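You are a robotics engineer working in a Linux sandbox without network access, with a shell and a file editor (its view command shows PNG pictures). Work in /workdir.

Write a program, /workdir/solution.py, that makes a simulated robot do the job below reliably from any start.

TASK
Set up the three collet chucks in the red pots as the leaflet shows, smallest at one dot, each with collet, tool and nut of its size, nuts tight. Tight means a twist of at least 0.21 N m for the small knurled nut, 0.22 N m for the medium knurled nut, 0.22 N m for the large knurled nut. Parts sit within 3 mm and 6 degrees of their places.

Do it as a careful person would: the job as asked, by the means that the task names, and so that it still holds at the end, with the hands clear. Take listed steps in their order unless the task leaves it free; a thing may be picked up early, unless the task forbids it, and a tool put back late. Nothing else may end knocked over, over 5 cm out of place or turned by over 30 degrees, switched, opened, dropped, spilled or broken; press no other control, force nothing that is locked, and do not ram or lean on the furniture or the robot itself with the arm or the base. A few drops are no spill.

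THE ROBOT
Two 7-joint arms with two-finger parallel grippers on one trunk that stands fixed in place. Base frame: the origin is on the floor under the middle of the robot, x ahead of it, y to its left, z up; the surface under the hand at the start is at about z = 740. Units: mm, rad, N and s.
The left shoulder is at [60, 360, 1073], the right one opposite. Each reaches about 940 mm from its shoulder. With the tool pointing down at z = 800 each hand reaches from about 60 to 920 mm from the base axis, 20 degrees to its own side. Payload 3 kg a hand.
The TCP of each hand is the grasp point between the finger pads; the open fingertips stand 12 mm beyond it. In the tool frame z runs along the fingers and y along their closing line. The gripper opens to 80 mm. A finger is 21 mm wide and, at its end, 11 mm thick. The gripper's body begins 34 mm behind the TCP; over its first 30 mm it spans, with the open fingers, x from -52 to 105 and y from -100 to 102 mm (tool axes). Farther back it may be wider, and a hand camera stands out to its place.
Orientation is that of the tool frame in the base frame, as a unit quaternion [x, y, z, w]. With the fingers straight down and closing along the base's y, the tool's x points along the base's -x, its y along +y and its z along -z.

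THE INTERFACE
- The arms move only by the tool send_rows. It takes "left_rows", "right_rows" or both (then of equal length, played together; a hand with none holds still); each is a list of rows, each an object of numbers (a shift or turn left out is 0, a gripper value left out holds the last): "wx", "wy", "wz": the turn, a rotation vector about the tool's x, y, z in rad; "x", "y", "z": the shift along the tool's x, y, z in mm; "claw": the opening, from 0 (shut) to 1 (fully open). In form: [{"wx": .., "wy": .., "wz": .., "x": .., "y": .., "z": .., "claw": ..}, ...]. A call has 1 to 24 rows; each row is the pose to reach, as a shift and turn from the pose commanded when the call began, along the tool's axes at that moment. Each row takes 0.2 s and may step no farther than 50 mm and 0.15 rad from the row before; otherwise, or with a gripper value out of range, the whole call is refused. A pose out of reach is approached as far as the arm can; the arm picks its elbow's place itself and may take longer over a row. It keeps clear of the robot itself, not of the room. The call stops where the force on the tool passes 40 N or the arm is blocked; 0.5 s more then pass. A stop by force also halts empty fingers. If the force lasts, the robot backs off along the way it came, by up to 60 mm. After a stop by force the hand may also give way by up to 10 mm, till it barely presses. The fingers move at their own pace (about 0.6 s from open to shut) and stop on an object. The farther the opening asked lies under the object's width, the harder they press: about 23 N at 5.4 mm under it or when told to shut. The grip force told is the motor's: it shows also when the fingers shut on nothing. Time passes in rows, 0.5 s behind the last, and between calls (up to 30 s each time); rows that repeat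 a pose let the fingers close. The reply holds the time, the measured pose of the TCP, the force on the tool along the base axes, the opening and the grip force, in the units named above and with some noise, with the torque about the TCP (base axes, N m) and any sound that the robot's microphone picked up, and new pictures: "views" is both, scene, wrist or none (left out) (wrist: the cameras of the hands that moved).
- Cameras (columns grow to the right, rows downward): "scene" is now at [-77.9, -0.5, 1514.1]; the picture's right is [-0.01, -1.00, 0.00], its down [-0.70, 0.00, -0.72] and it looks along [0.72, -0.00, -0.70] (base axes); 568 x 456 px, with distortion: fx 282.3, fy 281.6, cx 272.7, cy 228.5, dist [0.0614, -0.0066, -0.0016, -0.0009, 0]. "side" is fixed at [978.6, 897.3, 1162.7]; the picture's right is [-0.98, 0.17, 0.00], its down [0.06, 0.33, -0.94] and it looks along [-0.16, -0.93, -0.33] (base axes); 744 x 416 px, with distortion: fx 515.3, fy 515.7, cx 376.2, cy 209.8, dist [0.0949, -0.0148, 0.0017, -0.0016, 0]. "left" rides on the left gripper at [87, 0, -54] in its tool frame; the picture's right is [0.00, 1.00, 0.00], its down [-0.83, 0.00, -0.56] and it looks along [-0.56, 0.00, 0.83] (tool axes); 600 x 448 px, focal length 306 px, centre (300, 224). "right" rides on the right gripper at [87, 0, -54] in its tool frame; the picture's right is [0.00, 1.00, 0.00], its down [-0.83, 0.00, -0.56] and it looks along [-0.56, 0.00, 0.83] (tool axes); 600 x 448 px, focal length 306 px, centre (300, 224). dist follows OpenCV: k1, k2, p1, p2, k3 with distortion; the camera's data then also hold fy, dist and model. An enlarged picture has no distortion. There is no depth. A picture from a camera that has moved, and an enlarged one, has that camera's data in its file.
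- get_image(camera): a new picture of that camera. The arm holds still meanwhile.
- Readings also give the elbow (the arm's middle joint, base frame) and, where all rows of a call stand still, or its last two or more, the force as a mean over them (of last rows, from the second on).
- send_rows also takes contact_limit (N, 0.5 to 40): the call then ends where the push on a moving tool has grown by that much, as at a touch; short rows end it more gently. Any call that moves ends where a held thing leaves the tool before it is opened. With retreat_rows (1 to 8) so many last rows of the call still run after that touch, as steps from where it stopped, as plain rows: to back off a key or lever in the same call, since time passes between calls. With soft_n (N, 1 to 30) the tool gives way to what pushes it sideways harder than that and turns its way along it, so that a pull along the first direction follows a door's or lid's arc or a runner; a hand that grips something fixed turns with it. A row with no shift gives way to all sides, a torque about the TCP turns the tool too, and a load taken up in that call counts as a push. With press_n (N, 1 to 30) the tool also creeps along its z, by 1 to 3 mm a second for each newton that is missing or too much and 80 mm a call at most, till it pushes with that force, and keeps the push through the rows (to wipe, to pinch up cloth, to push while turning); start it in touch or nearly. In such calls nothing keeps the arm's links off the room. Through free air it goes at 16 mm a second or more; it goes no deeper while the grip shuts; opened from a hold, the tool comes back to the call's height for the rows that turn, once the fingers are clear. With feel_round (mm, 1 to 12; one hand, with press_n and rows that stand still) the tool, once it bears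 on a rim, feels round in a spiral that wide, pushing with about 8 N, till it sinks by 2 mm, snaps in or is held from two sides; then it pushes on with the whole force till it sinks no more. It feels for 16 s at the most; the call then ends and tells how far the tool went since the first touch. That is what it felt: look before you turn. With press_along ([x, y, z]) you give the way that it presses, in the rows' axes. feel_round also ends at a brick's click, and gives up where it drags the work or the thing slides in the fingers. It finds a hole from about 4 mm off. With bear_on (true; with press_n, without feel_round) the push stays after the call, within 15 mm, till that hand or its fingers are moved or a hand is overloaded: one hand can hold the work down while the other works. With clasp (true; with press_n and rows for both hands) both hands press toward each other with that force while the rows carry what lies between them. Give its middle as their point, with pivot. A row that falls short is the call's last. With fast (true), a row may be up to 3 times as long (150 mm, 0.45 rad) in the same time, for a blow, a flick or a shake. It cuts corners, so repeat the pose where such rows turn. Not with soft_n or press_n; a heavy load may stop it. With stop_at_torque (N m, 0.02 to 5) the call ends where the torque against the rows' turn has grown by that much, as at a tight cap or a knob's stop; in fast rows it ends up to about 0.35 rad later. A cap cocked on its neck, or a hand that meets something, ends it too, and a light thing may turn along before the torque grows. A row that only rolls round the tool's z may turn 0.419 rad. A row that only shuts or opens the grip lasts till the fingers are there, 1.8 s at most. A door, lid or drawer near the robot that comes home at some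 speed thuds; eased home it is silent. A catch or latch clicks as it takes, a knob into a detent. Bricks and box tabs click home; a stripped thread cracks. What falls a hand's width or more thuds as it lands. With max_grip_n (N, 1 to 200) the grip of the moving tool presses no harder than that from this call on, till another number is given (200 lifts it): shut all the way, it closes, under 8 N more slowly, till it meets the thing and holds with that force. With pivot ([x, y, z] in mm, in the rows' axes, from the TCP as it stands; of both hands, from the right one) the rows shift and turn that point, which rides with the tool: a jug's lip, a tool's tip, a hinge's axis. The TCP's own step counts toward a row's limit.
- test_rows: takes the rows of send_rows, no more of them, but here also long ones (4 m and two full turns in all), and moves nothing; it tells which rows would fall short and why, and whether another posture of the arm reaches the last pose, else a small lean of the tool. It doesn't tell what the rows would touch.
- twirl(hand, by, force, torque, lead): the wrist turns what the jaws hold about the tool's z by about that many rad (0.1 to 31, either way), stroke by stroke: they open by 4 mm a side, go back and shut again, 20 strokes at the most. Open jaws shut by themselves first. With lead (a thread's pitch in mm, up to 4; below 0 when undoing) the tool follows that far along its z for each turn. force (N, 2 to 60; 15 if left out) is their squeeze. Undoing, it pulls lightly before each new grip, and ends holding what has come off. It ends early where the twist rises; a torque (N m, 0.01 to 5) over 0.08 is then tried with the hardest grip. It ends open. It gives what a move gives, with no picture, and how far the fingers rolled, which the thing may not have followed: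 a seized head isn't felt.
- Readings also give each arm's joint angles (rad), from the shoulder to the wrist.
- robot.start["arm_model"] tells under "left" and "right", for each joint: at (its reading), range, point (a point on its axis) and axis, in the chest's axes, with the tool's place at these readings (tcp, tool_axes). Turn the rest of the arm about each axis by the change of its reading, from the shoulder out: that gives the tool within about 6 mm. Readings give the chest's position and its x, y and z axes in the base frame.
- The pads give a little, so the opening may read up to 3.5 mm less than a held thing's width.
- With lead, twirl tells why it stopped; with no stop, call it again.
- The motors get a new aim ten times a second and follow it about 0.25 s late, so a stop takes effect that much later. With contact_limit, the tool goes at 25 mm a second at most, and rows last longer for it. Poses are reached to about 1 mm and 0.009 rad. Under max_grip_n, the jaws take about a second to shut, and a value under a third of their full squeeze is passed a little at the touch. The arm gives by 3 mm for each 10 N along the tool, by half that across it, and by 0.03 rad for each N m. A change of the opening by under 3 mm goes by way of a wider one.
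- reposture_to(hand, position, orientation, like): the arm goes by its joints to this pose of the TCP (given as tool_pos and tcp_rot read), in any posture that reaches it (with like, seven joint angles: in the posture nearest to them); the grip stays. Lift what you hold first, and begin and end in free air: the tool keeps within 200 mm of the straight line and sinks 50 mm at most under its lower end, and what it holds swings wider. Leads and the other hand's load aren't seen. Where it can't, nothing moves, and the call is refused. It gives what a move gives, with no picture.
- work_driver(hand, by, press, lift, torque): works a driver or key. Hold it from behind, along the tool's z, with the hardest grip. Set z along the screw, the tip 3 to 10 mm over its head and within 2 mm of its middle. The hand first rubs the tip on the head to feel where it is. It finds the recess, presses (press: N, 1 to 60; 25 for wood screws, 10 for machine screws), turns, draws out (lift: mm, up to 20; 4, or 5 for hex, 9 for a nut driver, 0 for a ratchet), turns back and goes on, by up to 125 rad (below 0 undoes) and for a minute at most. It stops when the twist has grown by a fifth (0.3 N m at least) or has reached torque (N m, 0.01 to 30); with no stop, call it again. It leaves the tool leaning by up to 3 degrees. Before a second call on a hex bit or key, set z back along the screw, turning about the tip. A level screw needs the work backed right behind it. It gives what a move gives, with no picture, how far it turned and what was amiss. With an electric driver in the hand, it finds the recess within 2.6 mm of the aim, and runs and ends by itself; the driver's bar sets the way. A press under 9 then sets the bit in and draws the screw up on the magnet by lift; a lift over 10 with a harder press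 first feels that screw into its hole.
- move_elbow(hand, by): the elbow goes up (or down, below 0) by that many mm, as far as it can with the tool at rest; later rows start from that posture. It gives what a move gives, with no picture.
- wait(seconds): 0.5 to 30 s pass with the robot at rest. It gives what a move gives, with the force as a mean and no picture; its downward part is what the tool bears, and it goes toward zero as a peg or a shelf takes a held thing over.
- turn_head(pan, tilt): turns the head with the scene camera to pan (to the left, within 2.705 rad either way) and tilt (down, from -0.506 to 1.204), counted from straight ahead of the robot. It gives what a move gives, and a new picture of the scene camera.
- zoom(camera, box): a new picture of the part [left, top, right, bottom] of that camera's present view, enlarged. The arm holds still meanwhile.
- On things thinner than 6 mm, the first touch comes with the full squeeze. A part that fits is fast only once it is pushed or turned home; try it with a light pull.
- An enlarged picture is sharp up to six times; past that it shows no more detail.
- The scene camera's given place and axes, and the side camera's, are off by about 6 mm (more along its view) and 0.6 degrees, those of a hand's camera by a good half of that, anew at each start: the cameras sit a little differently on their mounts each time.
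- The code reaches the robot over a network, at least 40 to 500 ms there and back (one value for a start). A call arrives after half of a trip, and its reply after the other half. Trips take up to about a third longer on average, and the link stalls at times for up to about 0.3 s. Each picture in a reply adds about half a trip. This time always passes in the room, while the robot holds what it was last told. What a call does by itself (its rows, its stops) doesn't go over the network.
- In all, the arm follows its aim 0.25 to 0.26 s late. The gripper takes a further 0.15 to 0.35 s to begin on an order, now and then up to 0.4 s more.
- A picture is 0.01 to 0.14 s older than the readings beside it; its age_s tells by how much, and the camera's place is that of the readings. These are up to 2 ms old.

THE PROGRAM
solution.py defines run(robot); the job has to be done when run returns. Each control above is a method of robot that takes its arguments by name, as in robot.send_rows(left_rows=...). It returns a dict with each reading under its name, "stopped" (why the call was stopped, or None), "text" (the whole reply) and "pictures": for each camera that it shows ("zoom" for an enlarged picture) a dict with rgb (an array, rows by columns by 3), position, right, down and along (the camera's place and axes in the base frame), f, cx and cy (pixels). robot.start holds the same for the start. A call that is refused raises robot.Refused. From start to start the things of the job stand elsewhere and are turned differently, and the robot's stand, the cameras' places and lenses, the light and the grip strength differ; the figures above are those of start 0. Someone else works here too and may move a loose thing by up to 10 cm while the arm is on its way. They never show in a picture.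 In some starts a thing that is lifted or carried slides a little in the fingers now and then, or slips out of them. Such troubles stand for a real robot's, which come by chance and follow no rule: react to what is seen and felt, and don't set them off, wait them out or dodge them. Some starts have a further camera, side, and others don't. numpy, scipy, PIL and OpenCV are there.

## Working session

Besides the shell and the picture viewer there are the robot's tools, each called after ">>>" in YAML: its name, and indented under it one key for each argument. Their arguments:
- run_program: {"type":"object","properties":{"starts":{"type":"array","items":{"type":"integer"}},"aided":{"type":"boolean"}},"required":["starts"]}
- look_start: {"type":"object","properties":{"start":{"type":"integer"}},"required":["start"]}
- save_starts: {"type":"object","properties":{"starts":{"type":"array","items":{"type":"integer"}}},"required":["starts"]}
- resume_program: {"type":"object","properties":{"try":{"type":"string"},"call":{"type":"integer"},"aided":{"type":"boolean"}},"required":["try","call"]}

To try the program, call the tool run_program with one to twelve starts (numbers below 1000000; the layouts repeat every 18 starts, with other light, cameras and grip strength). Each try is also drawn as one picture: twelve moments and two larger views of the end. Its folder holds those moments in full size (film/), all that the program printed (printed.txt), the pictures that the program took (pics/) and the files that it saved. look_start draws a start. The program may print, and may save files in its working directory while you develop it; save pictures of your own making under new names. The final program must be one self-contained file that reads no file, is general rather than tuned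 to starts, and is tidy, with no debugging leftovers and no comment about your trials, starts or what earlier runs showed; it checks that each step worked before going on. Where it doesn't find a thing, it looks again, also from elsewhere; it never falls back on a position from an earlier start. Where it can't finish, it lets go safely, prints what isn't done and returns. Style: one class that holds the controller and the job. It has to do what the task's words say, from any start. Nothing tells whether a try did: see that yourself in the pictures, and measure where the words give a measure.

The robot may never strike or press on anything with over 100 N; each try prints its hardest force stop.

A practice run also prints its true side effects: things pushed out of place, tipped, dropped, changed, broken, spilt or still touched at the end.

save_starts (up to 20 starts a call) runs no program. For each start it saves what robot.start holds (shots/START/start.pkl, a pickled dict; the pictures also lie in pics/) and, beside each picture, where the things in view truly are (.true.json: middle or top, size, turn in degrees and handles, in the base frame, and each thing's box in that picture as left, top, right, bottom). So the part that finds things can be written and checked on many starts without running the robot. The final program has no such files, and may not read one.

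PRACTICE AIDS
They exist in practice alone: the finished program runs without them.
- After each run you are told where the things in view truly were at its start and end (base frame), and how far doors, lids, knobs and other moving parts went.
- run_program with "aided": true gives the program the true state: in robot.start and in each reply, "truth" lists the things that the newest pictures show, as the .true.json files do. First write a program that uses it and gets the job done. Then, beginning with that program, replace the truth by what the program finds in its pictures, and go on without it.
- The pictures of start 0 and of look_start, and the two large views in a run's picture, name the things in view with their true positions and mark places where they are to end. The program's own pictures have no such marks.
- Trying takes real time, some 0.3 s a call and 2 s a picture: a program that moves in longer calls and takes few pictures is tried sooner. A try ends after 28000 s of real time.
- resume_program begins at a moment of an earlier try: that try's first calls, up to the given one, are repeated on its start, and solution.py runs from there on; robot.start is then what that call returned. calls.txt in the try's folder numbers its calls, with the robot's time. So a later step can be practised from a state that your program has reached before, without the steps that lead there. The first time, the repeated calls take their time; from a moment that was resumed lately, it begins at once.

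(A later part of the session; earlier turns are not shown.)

```bash
cd /workdir && cat src/c_see.py
```

```text
    # ---------------------------------------------------------------- pictures and outlines

    def view(self, hand, picture, gap=80., shrink=1.):
        """A picture with its camera, the pixels clear of the fingers, its colours and its field of edges.

        Colours are judged against the blue of the table, which also outlines shiny parts better than their shading.
        """
        rgb = cv2.resize(np.ascontiguousarray(picture['rgb']), None, fx=1 / shrink, fy=1 / shrink,
                         interpolation=cv2.INTER_AREA)
        axes = Rotation.from_matrix(np.stack([picture[k] for k in ('right', 'down', 'along')], 1)).as_matrix()
        view = Record(hand=hand, rgb=rgb, told_axes=axes, told_eye=np.array(picture['position'], float),
                      f=picture['f'] / shrink, centre=np.array([picture['cx'], picture['cy']]) / shrink - .5)
        x, y = np.meshgrid(*[(np.arange(n) - c) / view.f for n, c in zip(rgb.shape[1::-1], view.centre)])
        view.clear = ((y < .26) | (abs(x) < gap / 235 - .012)).astype(np.float32)
        smooth = cv2.GaussianBlur(rgb.astype(np.float32), (0, 0), .7)
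        blue = (smooth[..., 2] > 1.35 * smooth[..., 0]) & (smooth[..., 2] > 35)
        if blue.mean() > .15:
            self.table_colour[hand] = np.median(smooth[blue], 0)
        view.tone = smooth * np.float32(TABLE_COLOUR / self.table_colour[hand])
        view.bare = np.clip((view.tone[..., 2] / (view.tone[..., 0] + 12) - 1.15) / .2, 0, 1)
        shading = self.edge_field(smooth, (.025 * cv2.blur(smooth.mean(2), (5, 5))) ** 2 + .5)
        border = self.edge_field(cv2.GaussianBlur(view.bare, (0, 0), .7), .02)
        stronger = np.linalg.norm(border, axis=2) > np.linalg.norm(shading, axis=2)
        view.edges = np.dstack([np.where(stronger[..., None], border, shading), np.ones_like(view.clear)])
        view.edges *= view.clear[..., None]
        self.remount([view], self.mount)
        return view

    @staticmethod
    def edge_field(image, faint):
        """Edges as vectors at twice their normal's angle, of length near one where they stand out."""
        gx, gy = (np.atleast_3d(cv2.Sobel(image, -1, *order, scale=.125)) for order in ((1, 0), (0, 1)))
        field = np.dstack([(gx * gx - gy * gy).mean(2), 2 * (gx * gy).mean(2)])
        strength = np.linalg.norm(field, axis=2)
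        return field / (cv2.dilate(strength, np.ones((5, 5), np.uint8)) + 6 * np.median(strength) + faint)[..., None]

    def remount(self, views, mount):
        """Corrects the told camera poses by the shift and turn of each hand's camera on its mount."""
        self.mount = mount
        for view in views:
            view.eye = view.told_eye + view.told_axes @ mount[view.hand][:3]
            view.axes = view.told_axes @ turn(mount[view.hand][3:])

    @staticmethod
    def project(view, points):
        local = (points - view.eye) @ view.axes
        return view.centre + view.f * local[..., :2] / np.maximum(local[..., 2:], 1.)

    @staticmethod
    def sample(image, pixels):
        return cv2.remap(image, np.ascontiguousarray(pixels, np.float32), None, cv2.INTER_LINEAR)

    @staticmethod
    def unhidden(shape, points, eye):
        """Which points on the solid the eye sees, all in the solid's own frame."""
        probes = points[:, None] + unit(eye - points)[:, None] * np.geomspace(.8, shape.length, 16)[:, None]
        rows = np.clip(probes[..., 2] * 4 + 4.5, 0, shape.inside.shape[0] - 1).astype(int)
        columns = np.minimum(np.hypot(probes[..., 0], probes[..., 1]) * 4 + .5, shape.inside.shape[1] - 1)
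        return ~shape.inside[rows, columns.astype(int)].any(1)

    def outline(self, view, shape, pose):
        """The visible rims and limbs of a solid: points, and tangents as long as the share of each."""
        sight = view.eye - pose.foot
        rise = sight @ pose.axis
        toward = unit(sight - rise * pose.axis + 1e-6)
        frame, away = np.stack([toward, np.cross(pose.axis, toward), pose.axis]), sight @ toward
        r, z, angle, share = shape.rings.T
        c, s = np.cos(angle), np.sin(angle)
        points, tangents = [np.c_[r * c, r * s, z]], [np.c_[-s, c, 0 * c] * share[:, None]]
        r, z, slope, side, share = shape.limbs.T
        c = (r + (rise - z) * slope) / max(away, 1e-3)
        s, exists = side * np.sqrt(np.maximum(1 - c * c, 0)), abs(c) < 1
        points = np.vstack(points + [np.c_[r * c, r * s, z][exists]])
        tangents = np.vstack(tangents + [(np.c_[slope * c, slope * s, 1 + 0 * c] * share[:, None])[exists]])
        seen = self.unhidden(shape, points, np.array([away, 0, rise]))
        points, tangents = pose.foot + points[seen] @ frame, tangents[seen] @ frame
        seen = self.in_sight(points, view.eye)
        return points[seen], tangents[seen]

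    def in_sight(self, points, eye):
        """Which points are not hidden from an eye by the things on the height map."""
        probes = points[..., None, :] + unit(eye - points)[..., None, :] * np.geomspace(2, 120, 10)[:, None]
        return (probes[..., 2] > TABLE + self.heights[self.cells(probes)] - 1).all(-1)

    def trace(self, view, points, tangents):
        """Pixels, normals and lengths (in mm across the line of sight) of a drawn outline."""
        pixels = self.project(view, points)
        along = self.project(view, points + .1 * tangents) - pixels
        sight = unit(points - view.eye)
        return pixels, unit(along)[:, ::-1] * (1, -1), np.linalg.norm(np.cross(tangents, sight), axis=1)

    def support(self, views, draw, shifts=np.zeros((1, 3))):
        """For each shift of an outline: the length of it that lies on edges, and the length in view."""
        found, total = np.zeros(len(shifts)), np.full(len(shifts), 1e-6)
        for view in views:
            points, tangents = draw(view)
            if len(points):
                pixels, normal, length = self.trace(view, points, tangents)
                middle = points.mean(0)
                moved = self.project(view, middle + shifts) - self.project(view, middle)
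                field = self.sample(view.edges, pixels + moved[:, None])
                doubled = np.c_[normal[:, 0] ** 2 - normal[:, 1] ** 2, 2 * normal[:, 0] * normal[:, 1]]
                found += field[..., 0] @ (doubled[:, 0] * length) + field[..., 1] @ (doubled[:, 1] * length)
                total += field[..., 2] @ length
        return found, total

    def misfits(self, view, points, tangents, reach):
        """Distances in pixels to the nearest edges, their change per mm of motion, and their weights."""
        pixels, normal, length = self.trace(view, points, tangents)
        steps = np.arange(-np.ceil(2 * reach + 1), np.ceil(2 * reach + 1) + 1)
        field = self.sample(view.edges, pixels[:, None] + steps[:, None] * normal[:, None])
        nx, ny = normal[:, :1], normal[:, 1:]
        response = field[..., 0] * (nx * nx - ny * ny) + field[..., 1] * 2 * nx * ny
        before, at, after = response[:, :-2], response[:, 1:-1], response[:, 2:]
        offset = steps[1:-1] + (after - before) / np.maximum(2 * (2 * at - before - after), 1e-6)
        merit = np.where((at > before) & (at >= after) & (at > .15), at / (1 + (offset / reach) ** 2) ** 2, 0)
        best = np.arange(len(points)), merit.argmax(1)
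        depth = (points - view.eye) @ view.axes[:, 2]
        slant = ((pixels - view.centre) * normal).sum(1) / view.f
        gradient = (np.c_[normal, -slant] @ view.axes.T) * (view.f / depth)[:, None]
        return np.where(merit[best] > 0, offset[best], 0), gradient, merit[best] * length

    def polish(self, views, shape, pose, freedom, reaches=(2., 1.4, 1., .8)):
        """Draws a pose onto the edges; freedom's rows are the shifts and turns allowed, at their likely size."""
        start, amount = pose, np.zeros(len(freedom))
        pivot = start.foot + start.axis * shape.length * .7
        for reach in np.repeat(reaches, 2):
            matrix, vector = np.eye(len(freedom)), -amount
            for view in views:
                points, tangents = self.outline(view, shape, pose)
                if len(points):
                    offset, gradient, weight = self.misfits(view, points, tangents, reach)
                    jacobian = np.c_[gradient, np.cross(points - pivot, gradient)] @ freedom.T
                    matrix += jacobian.T @ (jacobian * weight[:, None])
                    vector += jacobian.T @ (offset * weight)
            amount = amount + np.linalg.solve(matrix, vector)
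            twist = amount @ freedom
            rotation = turn(twist[3:])
            pose = Record(foot=pivot + twist[:3] + rotation @ (start.foot - pivot), axis=rotation @ start.axis)
        found, total = self.support(views, lambda view: self.outline(view, shape, pose))
        pose.match, pose.merit = found[0] / total[0], (found[0] - .2 * total[0]) / len(views)
        return pose

    # ---------------------------------------------------------------- calibration and fixtures

    def match_features(self, views):
        """Sets the camera mounts so that rays to the same spots meet."""
        rays, marks = [], []
        for view in views:
            spots, described = cv2.SIFT_create(0, 3, .01, 10, 1.6, True).detectAndCompute(
                cv2.cvtColor(view.rgb, cv2.COLOR_RGB2GRAY), view.clear.astype(np.uint8))
            rays.append(np.c_[(np.array([s.pt for s in spots]) - view.centre) / view.f, np.ones(len(spots))])
            marks.append(np.sqrt(described / described.sum(1, keepdims=True)))
        pairs = []
        for i, j in itertools.combinations(range(len(views)), 2):
            planes = unit(np.cross(views[j].eye - views[i].eye, rays[i] @ views[i].axes.T))
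            alike = (marks[i] @ marks[j].T) * (abs(planes @ views[j].axes @ rays[j].T) < .04)
            partner, (second, first) = alike.argmax(1), np.sort(alike, 1)[:, -2:].T
            sure = (alike.argmax(0)[partner] == np.arange(len(partner))) & (first > .9)
            pairs += [(i, j, *rays[i][k], *rays[j][partner[k]])
                      for k in np.flatnonzero(sure & (1 - first < .55 * (1 - second)))]
        pairs, scale = np.array(pairs), np.repeat([1., .002], 3)
        one, other = pairs[:, :2].astype(int).T

        def meet(x):
            self.remount(views, dict(zip(HANDS, x.reshape(2, 6) * scale)))
            eyes, axes = np.array([view.eye for view in views]), np.array([view.axes for view in views])
            a, b = np.einsum('nij,nj->ni', axes[one], pairs[:, 2:5]), np.einsum('nij,nj->ni', axes[other], pairs[:, 5:])
            base, normal = eyes[other] - eyes[one], np.cross(a, b)
            s, t = ((np.cross(base, v) * normal).sum(1) / (normal ** 2).sum(1) for v in (b, a))
            return (base * unit(normal)).sum(1) * CAMERA_FOCAL / np.hypot(s, t), eyes[one] + a * s[:, None], s

        x = np.zeros(12)
        _, spots, depth = meet(x)
        keep = (depth > 60) & (abs(spots[:, 2] - TABLE - 130) < 170)
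        for tolerance in (2., .6, .25):
            fit = least_squares(lambda x: np.r_[meet(x)[0][keep], .03 * x], x, loss='cauchy', f_scale=tolerance)
            x = fit.x
        self.mount_weight = fit.jac.T @ fit.jac / np.outer(np.tile(scale, 2), np.tile(scale, 2))
        meet(x)

    @staticmethod
    def paint(views):
        """Marks the colours in wide views."""
        for view in views:
            r, g, b = np.moveaxis(view.tone, 2, 0)
            blue = (b > 1.45 * r) & (b > 1.16 * g) & (g > 1.12 * r) & (b > 45)
            red = r > 1.7 * g
            view.colour = {'blue': blue, 'other': ~blue, 'red': red & (r > 30),
                           'gold': (g > 1.25 * b) & ~red & (r > 35),
                           'dark': (np.maximum(r, b) < 95) & (b < 1.45 * r) & (r < 1.2 * b)}

    def cover(self, view, things):
        """The pixels that some solids fill, each given as its shape and its pose."""
        mask = np.zeros(view.clear.shape, np.uint8)
        for shape, pose in things:
            points = placed(shape.cloud[::5], pose)
            if ((points - view.eye) @ view.axes[:, 2] > 20).all():
                cv2.fillConvexPoly(mask, cv2.convexHull(self.project(view, points).round().astype(np.int32)), 1)
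        return cv2.dilate(mask, np.ones((3, 3), np.uint8)) > 0

    def mark_changes(self, views):
        """Marks what has come since the first survey, and blanks out the things whose places are known."""
        known = [(self.pot_shape, self.pot_pose(place)) for place in self.pots]
        known += [(part.shape, part.pose) for part in self.parts.values() if part.pose]
        gone = [(part.shape, part.first) for part in self.parts.values()
                if part.first and (part.pose or self.ground[self.cells(part.first.foot)])]
        self.remount(self.first_survey, self.mount)
        for view, old in zip(views, self.first_survey):
            warp = self.plane(view, 0) @ np.linalg.inv(self.plane(old, 0))
            before, near = cv2.warpPerspective(old.tone, warp, old.clear.shape[::-1]), np.ones((3, 3), np.uint8)
            change = np.maximum(view.tone - cv2.dilate(before, near), cv2.erode(before, near) - view.tone).max(2)
            shadow = np.where(before[..., 2] > 1.3 * before[..., 0], .14, .3) * before.max(2) + 3
            view.colour['new'] = (change > shadow) & ~view.colour['blue'] & ~self.cover(view, gone)
            view.clear = view.clear * ~self.cover(view, known)

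    @staticmethod
    def plane(view, height):
        """The homography from the grid at a height over the table to a picture."""
        lens = np.array([[view.f, 0, view.centre[0]], [0, view.f, view.centre[1]], [0, 0, 1]])
        return lens @ view.axes.T @ np.c_[np.eye(3)[:, :2] * CELL, np.r_[CORNER, TABLE + height] - view.eye]

    def vote(self, views, colour, height):
        """For each cell at a height over the table: the share of the views that show a colour there."""
        votes = sum(cv2.warpPerspective(np.dstack([view.colour[colour] * view.clear, view.clear]),
                                        self.plane(view, height), GRID[::-1],
                                        flags=cv2.INTER_LINEAR | cv2.WARP_INVERSE_MAP) for view in views)
        return votes[..., 0] / np.maximum(votes[..., 1], 2.5)

    @staticmethod
    def peaks(image, radius, least):
        """The places where a map, averaged over a disc, is highest; the best come first."""
        disc = cv2.getStructuringElement(cv2.MORPH_ELLIPSE, (2 * round(radius / CELL) + 1,) * 2)
        mean = cv2.GaussianBlur(cv2.filter2D(image.astype(np.float32), -1, disc / disc.sum()), (0, 0), 1)
        rows, columns = np.nonzero((mean > least) & (mean >= cv2.dilate(mean, disc)))
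        order = np.argsort(-mean[rows, columns])
        return CORNER + CELL * np.c_[columns, rows][order]

    def find_pots(self, views):
        spots = self.peaks(self.vote(views, 'red', POT_TOP - 20) ** 2, POT_RADIUS, .3)[:8]
        rows = [(np.linalg.norm(a + c - 2 * b) + abs(np.linalg.norm(c - a) - 2 * POT_PITCH), a, b, c)
                for a, b, c in itertools.permutations(spots, 3)]
        error, *pots = min(rows, key=lambda row: row[0], default=(np.inf,))
        if error > 25:
            raise Trouble('the pots were not found')
        self.pots = np.array([self.polish(views, self.pot_shape, self.pot_pose(pot), 5 * np.eye(6)[:2],
                                          (4., 2., 1.)).foot[:2] for pot in pots])

    def read_dots(self, views):
        """Puts the pots in the order of the dots on the plate beside them."""
        along, across = heading(self.row), heading(self.row + np.pi / 2)
        rim, tangents = DOT_RADIUS * heading(YAWS), heading(YAWS + np.pi / 2)

        def seen(pot, count, side):
            middle = self.pot_pose(self.pots[pot]).foot + across * DOT_OFFSET * side
            points = np.vstack([middle + along * DOT_PITCH * (dot - (count - 1) / 2) + rim for dot in range(count)])
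            return self.support(views, lambda view: (points, np.tile(tangents, (count, 1))))[0][0]

        marks = {key: seen(*key) for key in itertools.product(range(3), (1, 2, 3), (-1, 1))}
        order, _ = max(itertools.product(itertools.permutations(range(3)), (-1, 1)),
                       key=lambda way: sum(marks[pot, count, way[1]] for count, pot in enumerate(way[0], 1)))
        self.pots = self.pots[list(order)]

    def refine_mounts(self, views):
        """Fits the camera mounts and the pots' places together to the pots' edges."""
        prior = np.concatenate([self.mount[hand] for hand in HANDS])
        self.heights = np.where(self.heights > POT_TOP + 1, self.heights, 0)
        for reach in (3., 3., 2., 1.5, 1., 1., .8, .8):
            mounts = np.concatenate([self.mount[hand] for hand in HANDS])
            matrix, vector = np.eye(18) * 1e-3, np.zeros(18)
            matrix[:12, :12] += self.mount_weight
            vector[:12] = self.mount_weight @ (prior - mounts)
            for view, (pot, place) in itertools.product(views, enumerate(self.pots)):
                points, tangents = self.outline(view, self.pot_shape, self.pot_pose(place))
                offset, gradient, weight = self.misfits(view, points, tangents, reach)
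                jacobian, first = np.zeros((len(points), 18)), 6 * list(HANDS).index(view.hand)
                jacobian[:, first:first + 6] = -np.c_[gradient @ view.axes,
                                                      np.cross(points - view.eye, gradient) @ view.axes]
                jacobian[:, 12 + 2 * pot:14 + 2 * pot] = gradient[:, :2]
                matrix += jacobian.T @ (jacobian * weight[:, None])
                vector += jacobian.T @ (offset * weight)
            step = np.linalg.solve(matrix, vector)
            self.remount(views, dict(zip(HANDS, (mounts + step[:12]).reshape(2, 6))))
            self.pots = self.pots + step[12:].reshape(3, 2)
        self.row = np.arctan2(*(self.pots[2] - self.pots[0])[::-1])

    @staticmethod
    def pot_pose(place):
        return Record(foot=np.r_[place, TABLE + PLATE[2]], axis=UP)

    def find_rectangle(self, image, length, width, band, open_back=False):
        """Where a filled rectangle stands out best from a clear band round it (or round its front half)."""
        u, v, band, span = *np.round(np.array([length / 2, width / 2, band]) / CELL).astype(int), 300
        inner, outer = (u, v, 0 if open_back else v), (u + band, v + band, 0 if open_back else v + band)

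        def best(yaw):
            axes = turn(UP * yaw)[:2, :2]
            origin = (self.pots[1] - CORNER) / CELL - axes @ (span, span)
            turned = cv2.warpAffine(image, np.c_[axes, origin], (2 * span, 2 * span),
                                    flags=cv2.INTER_LINEAR | cv2.WARP_INVERSE_MAP)
            sums = [cv2.boxFilter(turned, -1, (2 * a + 1, b + c + 1), anchor=(a, b), normalize=False)
                    for a, b, c in (inner, outer)]
            areas = [float((2 * a + 1) * (b + c + 1)) for a, b, c in (inner, outer)]
            _, score, _, cell = cv2.minMaxLoc(sums[0] / areas[0] - (sums[1] - sums[0]) / (areas[1] - areas[0]))
            return Record(score=score, yaw=yaw, at=CORNER + CELL * (origin + axes @ cell))

        rough = max(map(best, np.radians(np.arange(0, 360 if open_back else 180, 4))), key=lambda r: r.score)
        return max(map(best, rough.yaw + np.radians(np.arange(-3, 3.1, .5))), key=lambda r: r.score)

    @staticmethod
    def local(place):
        """The grid's coordinates along and across something that stands at place.at, turned by place.yaw."""
        y, x = np.ogrid[:GRID[0], :GRID[1]]
        x, y = CORNER[0] + CELL * x - place.at[0], CORNER[1] + CELL * y - place.at[1]
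        return x * np.cos(place.yaw) + y * np.sin(place.yaw), y * np.cos(place.yaw) - x * np.sin(place.yaw)

    def footprint(self, place, length, width):
        u, v = self.local(place)
        return (abs(u) <= length / 2) & (abs(v) <= width / 2)

    def find_fixtures(self, views):
        """The table's extent, the leaflet's stand and the racks, as a map of heights."""
        blue = cv2.morphologyEx((self.vote(views, 'blue', 0) > .6).astype(np.uint8), cv2.MORPH_OPEN, np.ones((9, 9)))
        self.bench = cv2.fillConvexPoly(np.zeros(GRID, np.uint8), cv2.convexHull(cv2.findNonZero(blue)), 1) > 0
        taken = self.vote(views, 'other', 3) ** 3
        stand = self.find_rectangle(taken, LEAFLET_WIDTH, LEAFLET_DEPTH, 16, open_back=True)
        if heading(stand.yaw + np.pi / 2)[:2] @ (stand.at - self.pots[1]) < 0:
            stand.yaw += np.pi
        depth = self.local(stand)[1] + LEAFLET_DEPTH / 2
        self.leaflet = self.footprint(stand, LEAFLET_WIDTH + 4, LEAFLET_DEPTH + 4)
        self.ground = np.float32(self.leaflet * np.clip((depth + 4) * np.tan(LEAFLET_SLOPE), 1, LEAFLET_HEIGHT))
        plate = self.footprint(Record(at=self.pots.mean(0), yaw=self.row), *PLATE[:2])
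        self.ground[plate] = PLATE[2]
        taken[self.leaflet | plate | ~self.bench] = 0
        places = []
        for rack in RACKS.values():
            places.append(self.find_rectangle(taken, *rack.foot[:2], 8))
            taken[self.footprint(places[-1], *rack.foot[:2])] = 0
        if min(place.score for place in places + [stand]) < .4:
            raise Trouble('the racks and the leaflet were not all found')

        def top_edges(rack, place):
            along, across = heading(place.yaw), heading(place.yaw + np.pi / 2)
            points = [np.r_[place.at, TABLE + rack.block[2]] + along * u + across * side * rack.block[1] / 2
                      for u in np.linspace(-.45, .45, 20) * rack.block[0] for side in (-1, 1)]
            found, total = self.support(views, lambda view: (np.array(points), np.tile(along, (40, 1))),
                                        across * np.arange(-2, 2.1, .5)[:, None])
            return (found / total).max()

        places = max((places, [places[0], places[2], places[1]]),
                     key=lambda way: sum(map(top_edges, RACKS.values(), way)))
        for (kind, rack), place in zip(RACKS.items(), places):
            self.holes[kind] = place.at + heading(place.yaw)[:2] * rack.pitch * np.array([[-1], [0], [1]])
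            for length, width, height in (rack.foot, rack.block):
                self.ground[self.footprint(place, length, width)] = height
        for place in self.pots:
            u, v = self.local(Record(at=place, yaw=self.row))
            self.ground[np.hypot(u, v) <= POT_RADIUS] = POT_TOP
            self.ground[(abs(u) < 8) & (abs(abs(v) - KEY_OFFSET) < 4.5)] = POT_TOP + KEY_HEIGHT
```

```bash
cd /workdir && cat src/e_move.py src/f_plan.py
```

```text
    # ---------------------------------------------------------------- moving

    def call(self, name, **arguments):
        try:
            reply = getattr(self.robot, name)(**arguments)
        except self.robot.Refused as refusal:
            raise Trouble(f'{name} was refused: {refusal}') from refusal
        self.state.update({key: value for key, value in reply.items() if key.startswith(tuple(HANDS))})
        return reply

    def tool(self, hand):
        """The measured place and axes of a hand's TCP."""
        return (np.array(self.state[f'{hand}_tool_pos'], float),
                Rotation.from_quat(self.state[f'{hand}_tcp_rot']).as_matrix())

    def stance(self, hand):
        """The measured pose as x, y, z, yaw, lean and cant, the yaw counted the way the wrist is wound."""
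        place, axes = self.tool(hand)
        yaw, lean, cant = angles_of(axes)
        wound = self.bearing(hand, place) + HANDS[hand] * self.state[f'{hand}_joint angles'][6]
        return np.r_[place, wound + wrap(yaw - wound), lean, cant]

    @staticmethod
    def bearing(hand, places):
        return np.arctan2(places[..., 1] - SHOULDER[1] * HANDS[hand], places[..., 0] - SHOULDER[0])

    def rows(self, hand, stances):
        place, axes = self.tool(hand)
        shifts = (stances[:, :3] - place) @ axes
        turns = Rotation.from_matrix(axes.T @ attitude(stances[:, 3:])).as_rotvec()
        for before, vector in zip(turns, turns[1:]):
            if np.linalg.norm(vector - before) > np.pi:
                vector -= 2 * np.pi * unit(vector)
        return [dict(zip(('x', 'y', 'z', 'wx', 'wy', 'wz'), map(float, row))) for row in np.c_[shifts, turns]]

    @staticmethod
    def spaced(corners, step, angle):
        """Stances along a line through corners, at most step and angle apart."""
        stances = []
        for a, b in zip(corners, corners[1:]):
            count = max(np.linalg.norm(b[:3] - a[:3]) / step, np.linalg.norm(b[3:] - a[3:]) / angle, 1)
            stances += list(np.linspace(a, b, int(np.ceil(count - 1e-6)) + 1)[1:])
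        return np.array(stances)

    def follow(self, hand, *corners, step=42., gap=None, **options):
        """Moves through stances and gives the reason for a stop, if there was one."""
        stances = self.spaced([self.stance(hand), *corners], step, .125)
        for part in np.array_split(stances, np.ceil(len(stances) / 21)):
            lead_in = self.spaced([self.stance(hand), part[0]], step * 1.1, .1)
            if len(lead_in) > 4:
                return 'it fell behind'
            rows = self.rows(hand, np.vstack([lead_in, part[1:]]))
            if gap is not None:
                rows[0]['claw'] = min(gap / 80, 1.)
            stopped = self.call('send_rows', **{f'{hand}_rows': rows}, **options)['stopped']
            if stopped:
                return stopped
        return None

    def go(self, hand, *corners, **options):
        """Moves through free air."""
        for way in (corners, corners[-1:]):
            stopped = self.follow(hand, *way, **options)
            error = self.stance(hand) - corners[-1]
            if stopped or np.linalg.norm(error[:3]) > 25:
                break
            if np.linalg.norm(error[:3]) < 8 and np.linalg.norm(wrap(error[3:])) < .08:
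                return
        raise Trouble(f'the {hand} hand did not get through: {stopped or "out of reach"}')

    def trim(self, hand, stance, tolerance=.3):
        """Takes out what error a move has left."""
        for _ in range(3):
            error = self.stance(hand) - stance
            if np.linalg.norm(error[:2]) < tolerance and np.linalg.norm(error[3:]) < .012:
                break
            self.go(hand, stance)

    def grip(self, hand, gap):
        self.call('send_rows', **{f'{hand}_rows': [{'claw': min(gap / 80, 1.)}]})
        return self.state[f'{hand}_finger_gap']

    def route(self, hand, start, goal, load=None):
        """Corners of a way that clears everything between two stances, and loose parts wherever they may be."""
        loose = max([0] + [part.shape.length for part in self.parts.values() if not part.done and part.kind != 'tool'])
        line = np.vstack([start, self.spaced([start, goal], 20., .06)])
        needed = line[:, 2] - self.headroom(hand, line, 80., WIDE, load, loose)
        needed[[0, -1]] = np.maximum(needed[[0, -1]], line[[0, -1], 2])
        needed = np.maximum.reduce([needed, np.r_[needed[1:], 0], np.r_[0, needed[:-1]]])
        line[:, 2] = np.minimum(np.maximum.accumulate(needed), np.maximum.accumulate(needed[::-1])[::-1])
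        return [*line[:-1:2], line[-1], goal]

    def make_way(self, hand):
        for other in HANDS:
            if other != hand and not self.parked(other):
                self.park(other)

    def travel(self, hand, goal, load=None, **options):
        self.make_way(hand)
        *way, goal = self.route(hand, self.stance(hand), goal, load)
        self.go(hand, *way, **options)
        self.lift_elbow(hand)
        self.go(hand, goal, **options)

    def lift_elbow(self, hand):
        """Brings the elbow back up where it has drifted aside."""
        sag = self.posture(hand, self.stance(hand)[None]).elbows[0][0, 2] - self.state[f'{hand}_elbow'][2]
        if sag > 12:
            self.call('move_elbow', hand=hand, by=float(sag))

    @staticmethod
    def parking(hand):
        return np.r_[PARK * (1, HANDS[hand], 1), -.6 * HANDS[hand], 0, 0]

    def parked(self, hand):
        return np.linalg.norm(self.stance(hand)[:3] - self.parking(hand)[:3]) < 30

    def park(self, hand):
        self.go(hand, *self.route(hand, self.stance(hand), self.parking(hand)))
        self.lift_elbow(hand)

    def reachable(self, hand, *stances):
        """Whether the arm can get from where it is to each of these stances in turn, over the top."""
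        self.make_way(hand)
        corners = [self.stance(hand)]
        for stance in stances:
            height = max(corners[-1][2], stance[2])
            corners += [np.r_[corners[-1][:2], height, corners[-1][3:]], np.r_[stance[:2], height, stance[3:]], stance]
        way = self.spaced(corners, 400., .9)
        return 'fall short' not in self.call('test_rows', **{f'{hand}_rows': self.rows(hand, way[:24])})['text']

    # ---------------------------------------------------------------- room for the arm

    def chart(self, part=None, counts=(True, True, True)):
        """Draws up the height maps: one of what may hide a part, and one each for the fingers, hand and arm.

        counts tells for which of the three the part itself is in the way. A lost part may stand in any pot.
        """
        def add(heights, things):
            heights = heights.copy()
            for thing in things:
                if thing and thing.pose:
                    points = placed(thing.shape.cloud, thing.pose)
                    np.maximum.at(heights, self.cells(points), (points[:, 2] - TABLE).astype(np.float32))
            return heights

        self.heights = add(self.ground, [other for other in self.parts.values() if other is not part])
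        lost = [other for other in self.parts.values()
                if other.first and (other.doubtful or not other.pose) and other.tries < MOST_TRIES]
        rest = add(self.heights, self.spots + [spot for other in lost for spot in self.pot_spots(other)])
        whole = add(rest, [part])
        self.layers, self.widened = [whole if count else rest for count in counts], {}

    def height_near(self, layer, radius, points):
        if (layer, radius) not in self.widened:
            disc = cv2.getStructuringElement(cv2.MORPH_ELLIPSE, (2 * round(radius / CELL) + 1,) * 2)
            self.widened[layer, radius] = cv2.dilate(self.layers[layer], disc)
        return TABLE + self.widened[layer, radius][self.cells(points)]

    @staticmethod
    def posture(hand, stances):
        """The places and angles of the wrist of an arm that has its elbow up, and where the elbow may sway to."""
        axes, shoulder = attitude(stances[:, 3:]), SHOULDER * (1, HANDS[hand], 1)
        z = axes[..., 2]
        flange = stances[:, :3] - WRIST_BACK * z
        wrist = flange - WRIST_ASIDE * unit((flange - shoulder) * (1, 1, 0))
        for _ in range(3):
            ray = wrist - shoulder
            span, level = np.linalg.norm(ray, axis=1), unit(ray * (1, 1, 0))
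            corner = np.arccos(np.clip((span ** 2 + FOREARM ** 2 - UPPER_ARM ** 2) / (2 * span * FOREARM), -1, 1))
            pitch = (np.arcsin(unit(ray)[:, 2]) - corner - FOREARM_KINK)[:, None]
            forearm = level * np.cos(pitch) + UP * np.sin(pitch)
            bend = np.arccos((forearm * z).sum(1))
            aside = unit(forearm - z * np.cos(bend)[:, None])
            wrist = flange - WRIST_ASIDE * aside
        roll = HANDS[hand] * np.arctan2(-(aside * axes[..., 1]).sum(1), -(aside * axes[..., 0]).sum(1))
        middle = np.mean(ROLL_RANGE)
        ray = unit(wrist - shoulder)
        upward, hub = unit(UP - ray * ray[:, 2:]), wrist - ray * FOREARM * np.cos(corner)[:, None]
        upward = upward * FOREARM * np.sin(corner)[:, None]
        elbows = [hub + upward * np.cos(sway) + np.cross(upward, ray) * np.sin(sway)
                  for sway in (0, -ELBOW_SWAY, ELBOW_SWAY)]
        return Record(wrist=wrist, flange=flange, elbows=elbows, forearm=forearm, bend=bend,
                      roll=middle + wrap(roll - middle), span=np.linalg.norm(wrist - shoulder, axis=1),
                      flipped=((UP * np.cos(pitch) - level * np.sin(pitch)) * z).sum(1) > 0)

    def strain(self, hand, stances):
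        """How awkward each stance is for the arm (infinite if out of reach); winds the yaws the wrist's way."""
        arm = self.posture(hand, stances)
        wound = self.bearing(hand, stances) + HANDS[hand] * arm.roll
        stances[:, 3] = wound + wrap(stances[:, 3] - wound)
        play = np.minimum(arm.roll - ROLL_RANGE[0], ROLL_RANGE[1] - arm.roll)
        strain = ((np.maximum(arm.span - 635, 0) / 36) ** 2 + np.maximum(.6 - play, 0) * 2 +
                  np.maximum(.7 - arm.bend, 0) * 3 + 3 * arm.flipped)
        return np.where((arm.span < 704) & (arm.span > 230) & (play > .12) & (arm.bend > .25), strain, np.inf)

    def headroom(self, hand, stances, gap, margins, load=None, least=0.):
        """How far each stance could sink before the fingers, hand, load or arm come too near anything."""
        gap = np.broadcast_to(gap, len(stances))
        if len(stances) > 200:
            return np.concatenate([self.headroom(hand, stances[i:i + 200], gap[i:i + 200], margins, load, least)
                                   for i in range(0, len(stances), 200)])
        axes, arm = attitude(stances[:, 3:]), self.posture(hand, stances)
        body = self.body if load is None else np.vstack([self.body, load])
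        finger = self.finger + gap[:, None, None] * (0, .5, 0)
        joints = [arm.flange + axes[..., 2] * 40, arm.flange - axes[..., 2] * 30, (arm.flange + arm.wrist) / 2,
                  *(arm.wrist - arm.forearm * along for along in range(0, 300, 60))]
        clouds = [stances[:, None, :3] + points @ axes.transpose(0, 2, 1)
                  for points in (np.hstack([finger, finger * (1, -1, 1)]), body)]
        joints += [(elbow + arm.wrist) / 2 for elbow in arm.elbows]
        clouds.append(np.hstack([joint[:, None] + ARM_RADIUS * self.bowl for joint in joints] +
                                [elbow[:, None] + ELBOW_RADIUS * self.bowl for elbow in arm.elbows]))
        return np.min([(cloud[..., 2] - above - np.maximum(self.height_near(layer, aside, cloud), TABLE + least)).min(1)
                       for layer, (cloud, (aside, above)) in enumerate(zip(clouds, margins))], 0)

    # ---------------------------------------------------------------- choosing grasps

    def seat(self, part):
        """The pose in which a part is to be let go: on the axis of the part or pot that takes it."""
        place = self.pots[part.size]
        if part.kind != 'chuck':
            below = self.parts['collet' if part.kind == 'tool' else 'chuck', part.size]
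            place = (below.pose.foot + below.pose.axis * below.shape.length)[:2]
        return Record(foot=np.r_[place, TABLE + SEAT_TOP[part.kind] - part.shape.length], axis=UP,
                      slots=self.row + np.pi / 2 if part.kind == 'chuck' else None)

    def options(self, part, pose, leeway=None, keyed=False, dodges=DODGES[:1]):
        """The ways to hold a part at a pose, as lists of (cost, stance, gap), by the hold that they make.

        The hand may stay higher by leeway; without one, by as much as leaves the part between the pads.
        A keyed hold also fixes where the chuck's slots are in the hand.
        """
        tilt, azimuth = np.arccos(np.clip(pose.axis[2], -1, 1)), np.arctan2(pose.axis[1], pose.axis[0])
        if np.sin(tilt) < .12:
            ways = [(i % 12 if keyed else None, yaw + (pose.slots if keyed else 0), np.pi * (tilt > 1), 0, 0)
                    for i, yaw in enumerate(YAWS)]
        else:
            ways = [(None, *way, *dodge) for way in ((azimuth, tilt), (azimuth + np.pi, -tilt)) for dodge in dodges]
        found = {}
        for hand, (number, (height, width, least, most)) in itertools.product(HANDS, enumerate(part.grips)):
            holds = [(slant, key, yaw, wrap(np.radians(slant) + tipped), *dodge) for key, yaw, tipped, *dodge in ways
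                     for slant in range(-175, 181, 5) if least <= abs(slant) <= most]
            holds = [hold for hold in holds if -.9 < hold[3] < 1.25]
            if not holds:
                continue
            yaw, lean, roll, skew = np.array([hold[2:] for hold in holds]).T
            axes = turn(skew[:, None] * UP) @ turn(roll[:, None] * pose.axis) @ attitude(np.c_[yaw, lean, 0 * yaw])
            stances = np.c_[pose.foot + pose.axis * height - PAD_AHEAD * axes[..., 2], angles_of(axes)]
            costs = self.strain(hand, stances) + 2 * abs(lean) + 5 * abs(roll) + 8 * abs(skew) + .4 * number
            gaps = (width + 8 + 24 * abs(np.sin(roll)) + 18 * abs(np.sin(skew))) / np.cos(roll) / np.cos(skew)
            limit = np.full(len(holds), leeway) if leeway else (
                PAD_HALF * np.cos(lean) + FINGER_HALF * abs(np.sin(lean)) - 2.5 if np.sin(tilt) > .5 else
                np.full(len(holds), 2. + 6 * number))
            usable = np.flatnonzero(np.isfinite(costs))
            if len(usable):
                rise = np.maximum(-self.headroom(hand, stances[usable], gaps[usable], CLOSE), 0)
                stances[usable, 2] += rise
                costs[usable] += .2 * rise + 1.2
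                usable = usable[rise <= limit[usable]]
            if len(usable):
                roomy = usable[self.headroom(hand, stances[usable], gaps[usable] + 8, ROOMY) > -.01]
                costs[roomy] -= 1.2
                gaps[roomy] += 8
            for i in usable:
                found.setdefault((hand, number, *holds[i][:2]), []).append((costs[i], stances[i], gaps[i]))
        return found

    def clearings(self):
        """Free places on the table, well away from everything and in reach of both arms if possible."""
        room = cv2.distanceTransform((self.bench & (self.layers[0] == 0)).astype(np.uint8), cv2.DIST_L2, 5) * CELL
        far = np.maximum(*[np.hypot(*self.local(Record(at=SHOULDER[:2] * (1, side), yaw=0))) for side in (1, -1)])
        worth = (np.minimum(room, 110) - .25 * np.maximum(far - 640, 0) + 100) * (room > 45)
        places = []
        for _ in range(3):
            places.append(CORNER + CELL * np.array(cv2.minMaxLoc(worth)[3]))
            worth[np.hypot(*self.local(Record(at=places[-1], yaw=0))) < 110] = 0
        return places

    def layovers(self, part):
        """Poses on the table from which a part can be gripped anew, each with the ways to put it so and to take it."""
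        lying, stops, leans = self.lying_tilt(part), [], (0, -.3, .3) if part.kind == 'nut' else (0, -.3, .3, .45)
        for place in self.clearings():
            rests = [[(lying + extra, azimuth) for extra in leans] for azimuth in YAWS[::2]]
            if part.kind in ('collet', 'nut'):
                rests.append([(0, 0)])
            for rest in rests:
                poses = [self.rest_pose(part, place, 0, *way) for way in rest]
                puts = [(pose, self.options(part, pose, 6.), 4 * abs(way[0] - rest[0][0]))
                        for pose, way in zip(poses, rest)]
                stops.append(Record(puts=puts, takes=self.options(part, poses[0]), onward=np.inf))
        return stops

    @staticmethod
    def cheapest(takes, puts):
        """The least cost of a move by one of some holds to one of some targets."""
        return min((min(way[0] for way in takes[hold]) + min(way[0] for way in ways[hold]) + extra
                    for _, ways, extra in puts for hold in ways if hold in takes), default=np.inf)

    def plan(self, part, takes=None):
        """The next move of a part: straight to its seat if that is easy, else by way of the table.

        takes is given for a part that is already in the hand. Gives None if there is no such move.
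        """
        seat, keyed = self.seat(part), part.kind == 'chuck' and part.pose.slots is not None
        if not takes:
            self.chart(part, (False, True, True))
            takes = self.options(part, part.pose, dodges=DODGES)
            takes.update(self.options(part, part.pose, keyed=True) if keyed else {})
            takes = {hold: [(cost + self.mistrust(part, hold[0], stance), stance, gap) for cost, stance, gap in ways]
                     for hold, ways in takes.items()}
        self.chart(part, (False, False, False))
        finals = [(seat, self.options(part, seat, EARLY[part.kind], seat.slots is not None), 0)]
        if part.kind == 'chuck' and not (keyed and self.at_pot(part)):
            on_keys = Record(foot=seat.foot + UP * KEY_HEIGHT, axis=UP)
            finals.append((on_keys, self.options(part, on_keys, EARLY[part.kind]), MOVE_COST))
        puts = finals
        if self.cheapest(takes, finals) > MOVE_COST + 3:
            stops = self.layovers(part)
            for _ in range(2):
                for stop in stops:
                    stop.onward = self.cheapest(stop.takes, puts) + MOVE_COST
                puts = finals + [(pose, ways, extra + stop.onward) for stop in stops if np.isfinite(stop.onward)
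                                 for pose, ways, extra in stop.puts]
        moves = []
        for target, ways, extra in puts:
            for hold in ways.keys() & takes.keys():
                yaw, idle = self.stance(hold[0])[3], .5 * self.parked(hold[0])
                moves += [Record(part=part, hand=hold[0], key=hold, grip=part.grips[hold[1]], target=target,
                                 take=take, sidle=np.zeros(3), put=put, open=opening, release=release,
                                 cost=first + second + extra + idle + .1 * (abs(take[3] - yaw) + abs(put[3] - take[3])))
                          for first, take, opening in takes[hold] for second, put, release in ways[hold]]
        refused = []
        for move in sorted(moves, key=lambda move: move.cost):
            if len(refused) < 25 and not any(move.hand == other.hand and abs(move.take - other.take).max() < 1 and
                                             abs(move.put - other.put).max() < .3 for other in refused):
                if self.reachable(move.hand, move.take, move.put + RISE * 50, move.put):
                    return move
                refused.append(move)
        return None

    def pinches(self, part, hand):
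        """All ways to pinch a part in a tight place: askew, by its top, or by its ends.

        For its ends the fingers may come down beside it and then sidle up as far as there is room.
        """
        axis, cloud = part.pose.axis, placed(part.shape.cloud[::5], part.pose)
        ways = np.array(list(itertools.product(YAWS + np.arctan2(axis[1], axis[0]), np.linspace(-.8, 1.15, 14),
                                               (-.3, -.15, 0, .15, .3), (-.4, -.2, 0, .2, .4), range(-18, 19, 6))))
        angles, along, aside, axes = ways[:, :3], ways[:, 3], ways[:, 4], attitude(ways[:, :3])
        skew = np.arcsin(abs(axes[..., 1] @ axis) * .999)
        by_ends = (skew > 1.28) & (along == 0)
        across = aside[:, None] * np.where(by_ends[:, None], heading(angles[:, 0]), axes[..., 0])
        pads = self.middle(part) + np.outer(along, axis) * part.shape.length + across
        stances, sidles = np.c_[pads - PAD_AHEAD * axes[..., 2], angles], -across * by_ends[:, None]
        gaps = 6 + np.minimum(2 * abs(axes[..., 1] @ cloud[::4].T - (axes[..., 1] * pads).sum(1)[:, None]).max(1),
                              2 * (part.shape.radius + (abs(aside) + 11) * np.sin(skew)) / np.cos(skew))
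        costs = self.strain(hand, stances) + abs(ways[:, 1:]) @ (1, 3, 3, .1) + 4 * np.sin(2 * skew)
        usable = np.flatnonzero(np.isfinite(costs) & (gaps < 80) & (by_ends | (skew < .85) & (abs(aside) < 7)))
        stances[usable, 2] += np.maximum(-self.headroom(hand, stances[usable], gaps[usable], TIGHT), 0)
        found = []
        for i in usable:
            x, y, z = ((cloud - stances[i, :3] - sidles[i]) @ axes[i]).T
            band = abs(x) < PAD_HALF - 2
            caught = band & (abs(z - PAD_AHEAD) < PAD_HALF - 2)
            if caught.any() and z.min() > -30:
                # The pads must meet the part where its sides are steep, or they squeeze it out.
                firmness = min(y[caught].max(), -y[caught].min()) / abs(y[band & (abs(z - z[caught].max()) < 6)]).max()
                if firmness > .8:
                    found.append(Record(part=part, hand=hand, take=stances[i], sidle=sidles[i], open=gaps[i],
                                        cost=costs[i] + 15 * (1 - firmness) + self.mistrust(part, hand, stances[i])))
        return found

    def plan_escape(self, part):
        """A move that only gets a part out into the open, the way up that it is."""
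        self.chart(part, (False, True, True))
        moves = sorted((move for hand in HANDS for move in self.pinches(part, hand)), key=lambda move: move.cost)
        self.chart(part, (False, False, False))
        middle, spins = self.middle(part), np.repeat(wrap(YAWS[::2]), 3)
        height = middle[2] + TABLE - placed(part.shape.cloud, part.pose)[:, 2].min()
        places, turns = np.c_[np.tile(self.clearings(), (12, 1)), np.full(36, height)], turn(spins[:, None] * UP)
        for move in moves[:20]:
            take, move.release = move.take, move.open + 6
            puts = np.c_[places + turns @ (take[:3] + move.sidle - middle), take[3] + spins, np.tile(take[4:], (36, 1))]
            rise = np.maximum(-self.headroom(move.hand, puts, move.release, CLOSE), 0)
            puts[:, 2] += rise
            costs = self.strain(move.hand, puts) + .3 * abs(spins) + .3 * rise
            best = costs.argmin()
            if costs[best] < 9 and self.reachable(move.hand, take, puts[best]):
                move.put, move.target = puts[best], Record(foot=places[best] + turns[best] @ (part.pose.foot - middle),
                                                           axis=turns[best] @ part.pose.axis)
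                return move
        raise Trouble(f'no way was found to grip the {part.name}')

    @staticmethod
    def mistrust(part, hand, stance):
        """The extra cost of a grasp that is like those which have gone wrong."""
        return sum(.6 + 2 * (np.linalg.norm(stance[3:] - move.take[3:]) < .4)
                   for move in part.failed if move.hand == hand)

    def at_pot(self, part, pose=None):
        return np.linalg.norm(self.middle(part, pose)[:2] - self.pots[part.size]) < 8
```

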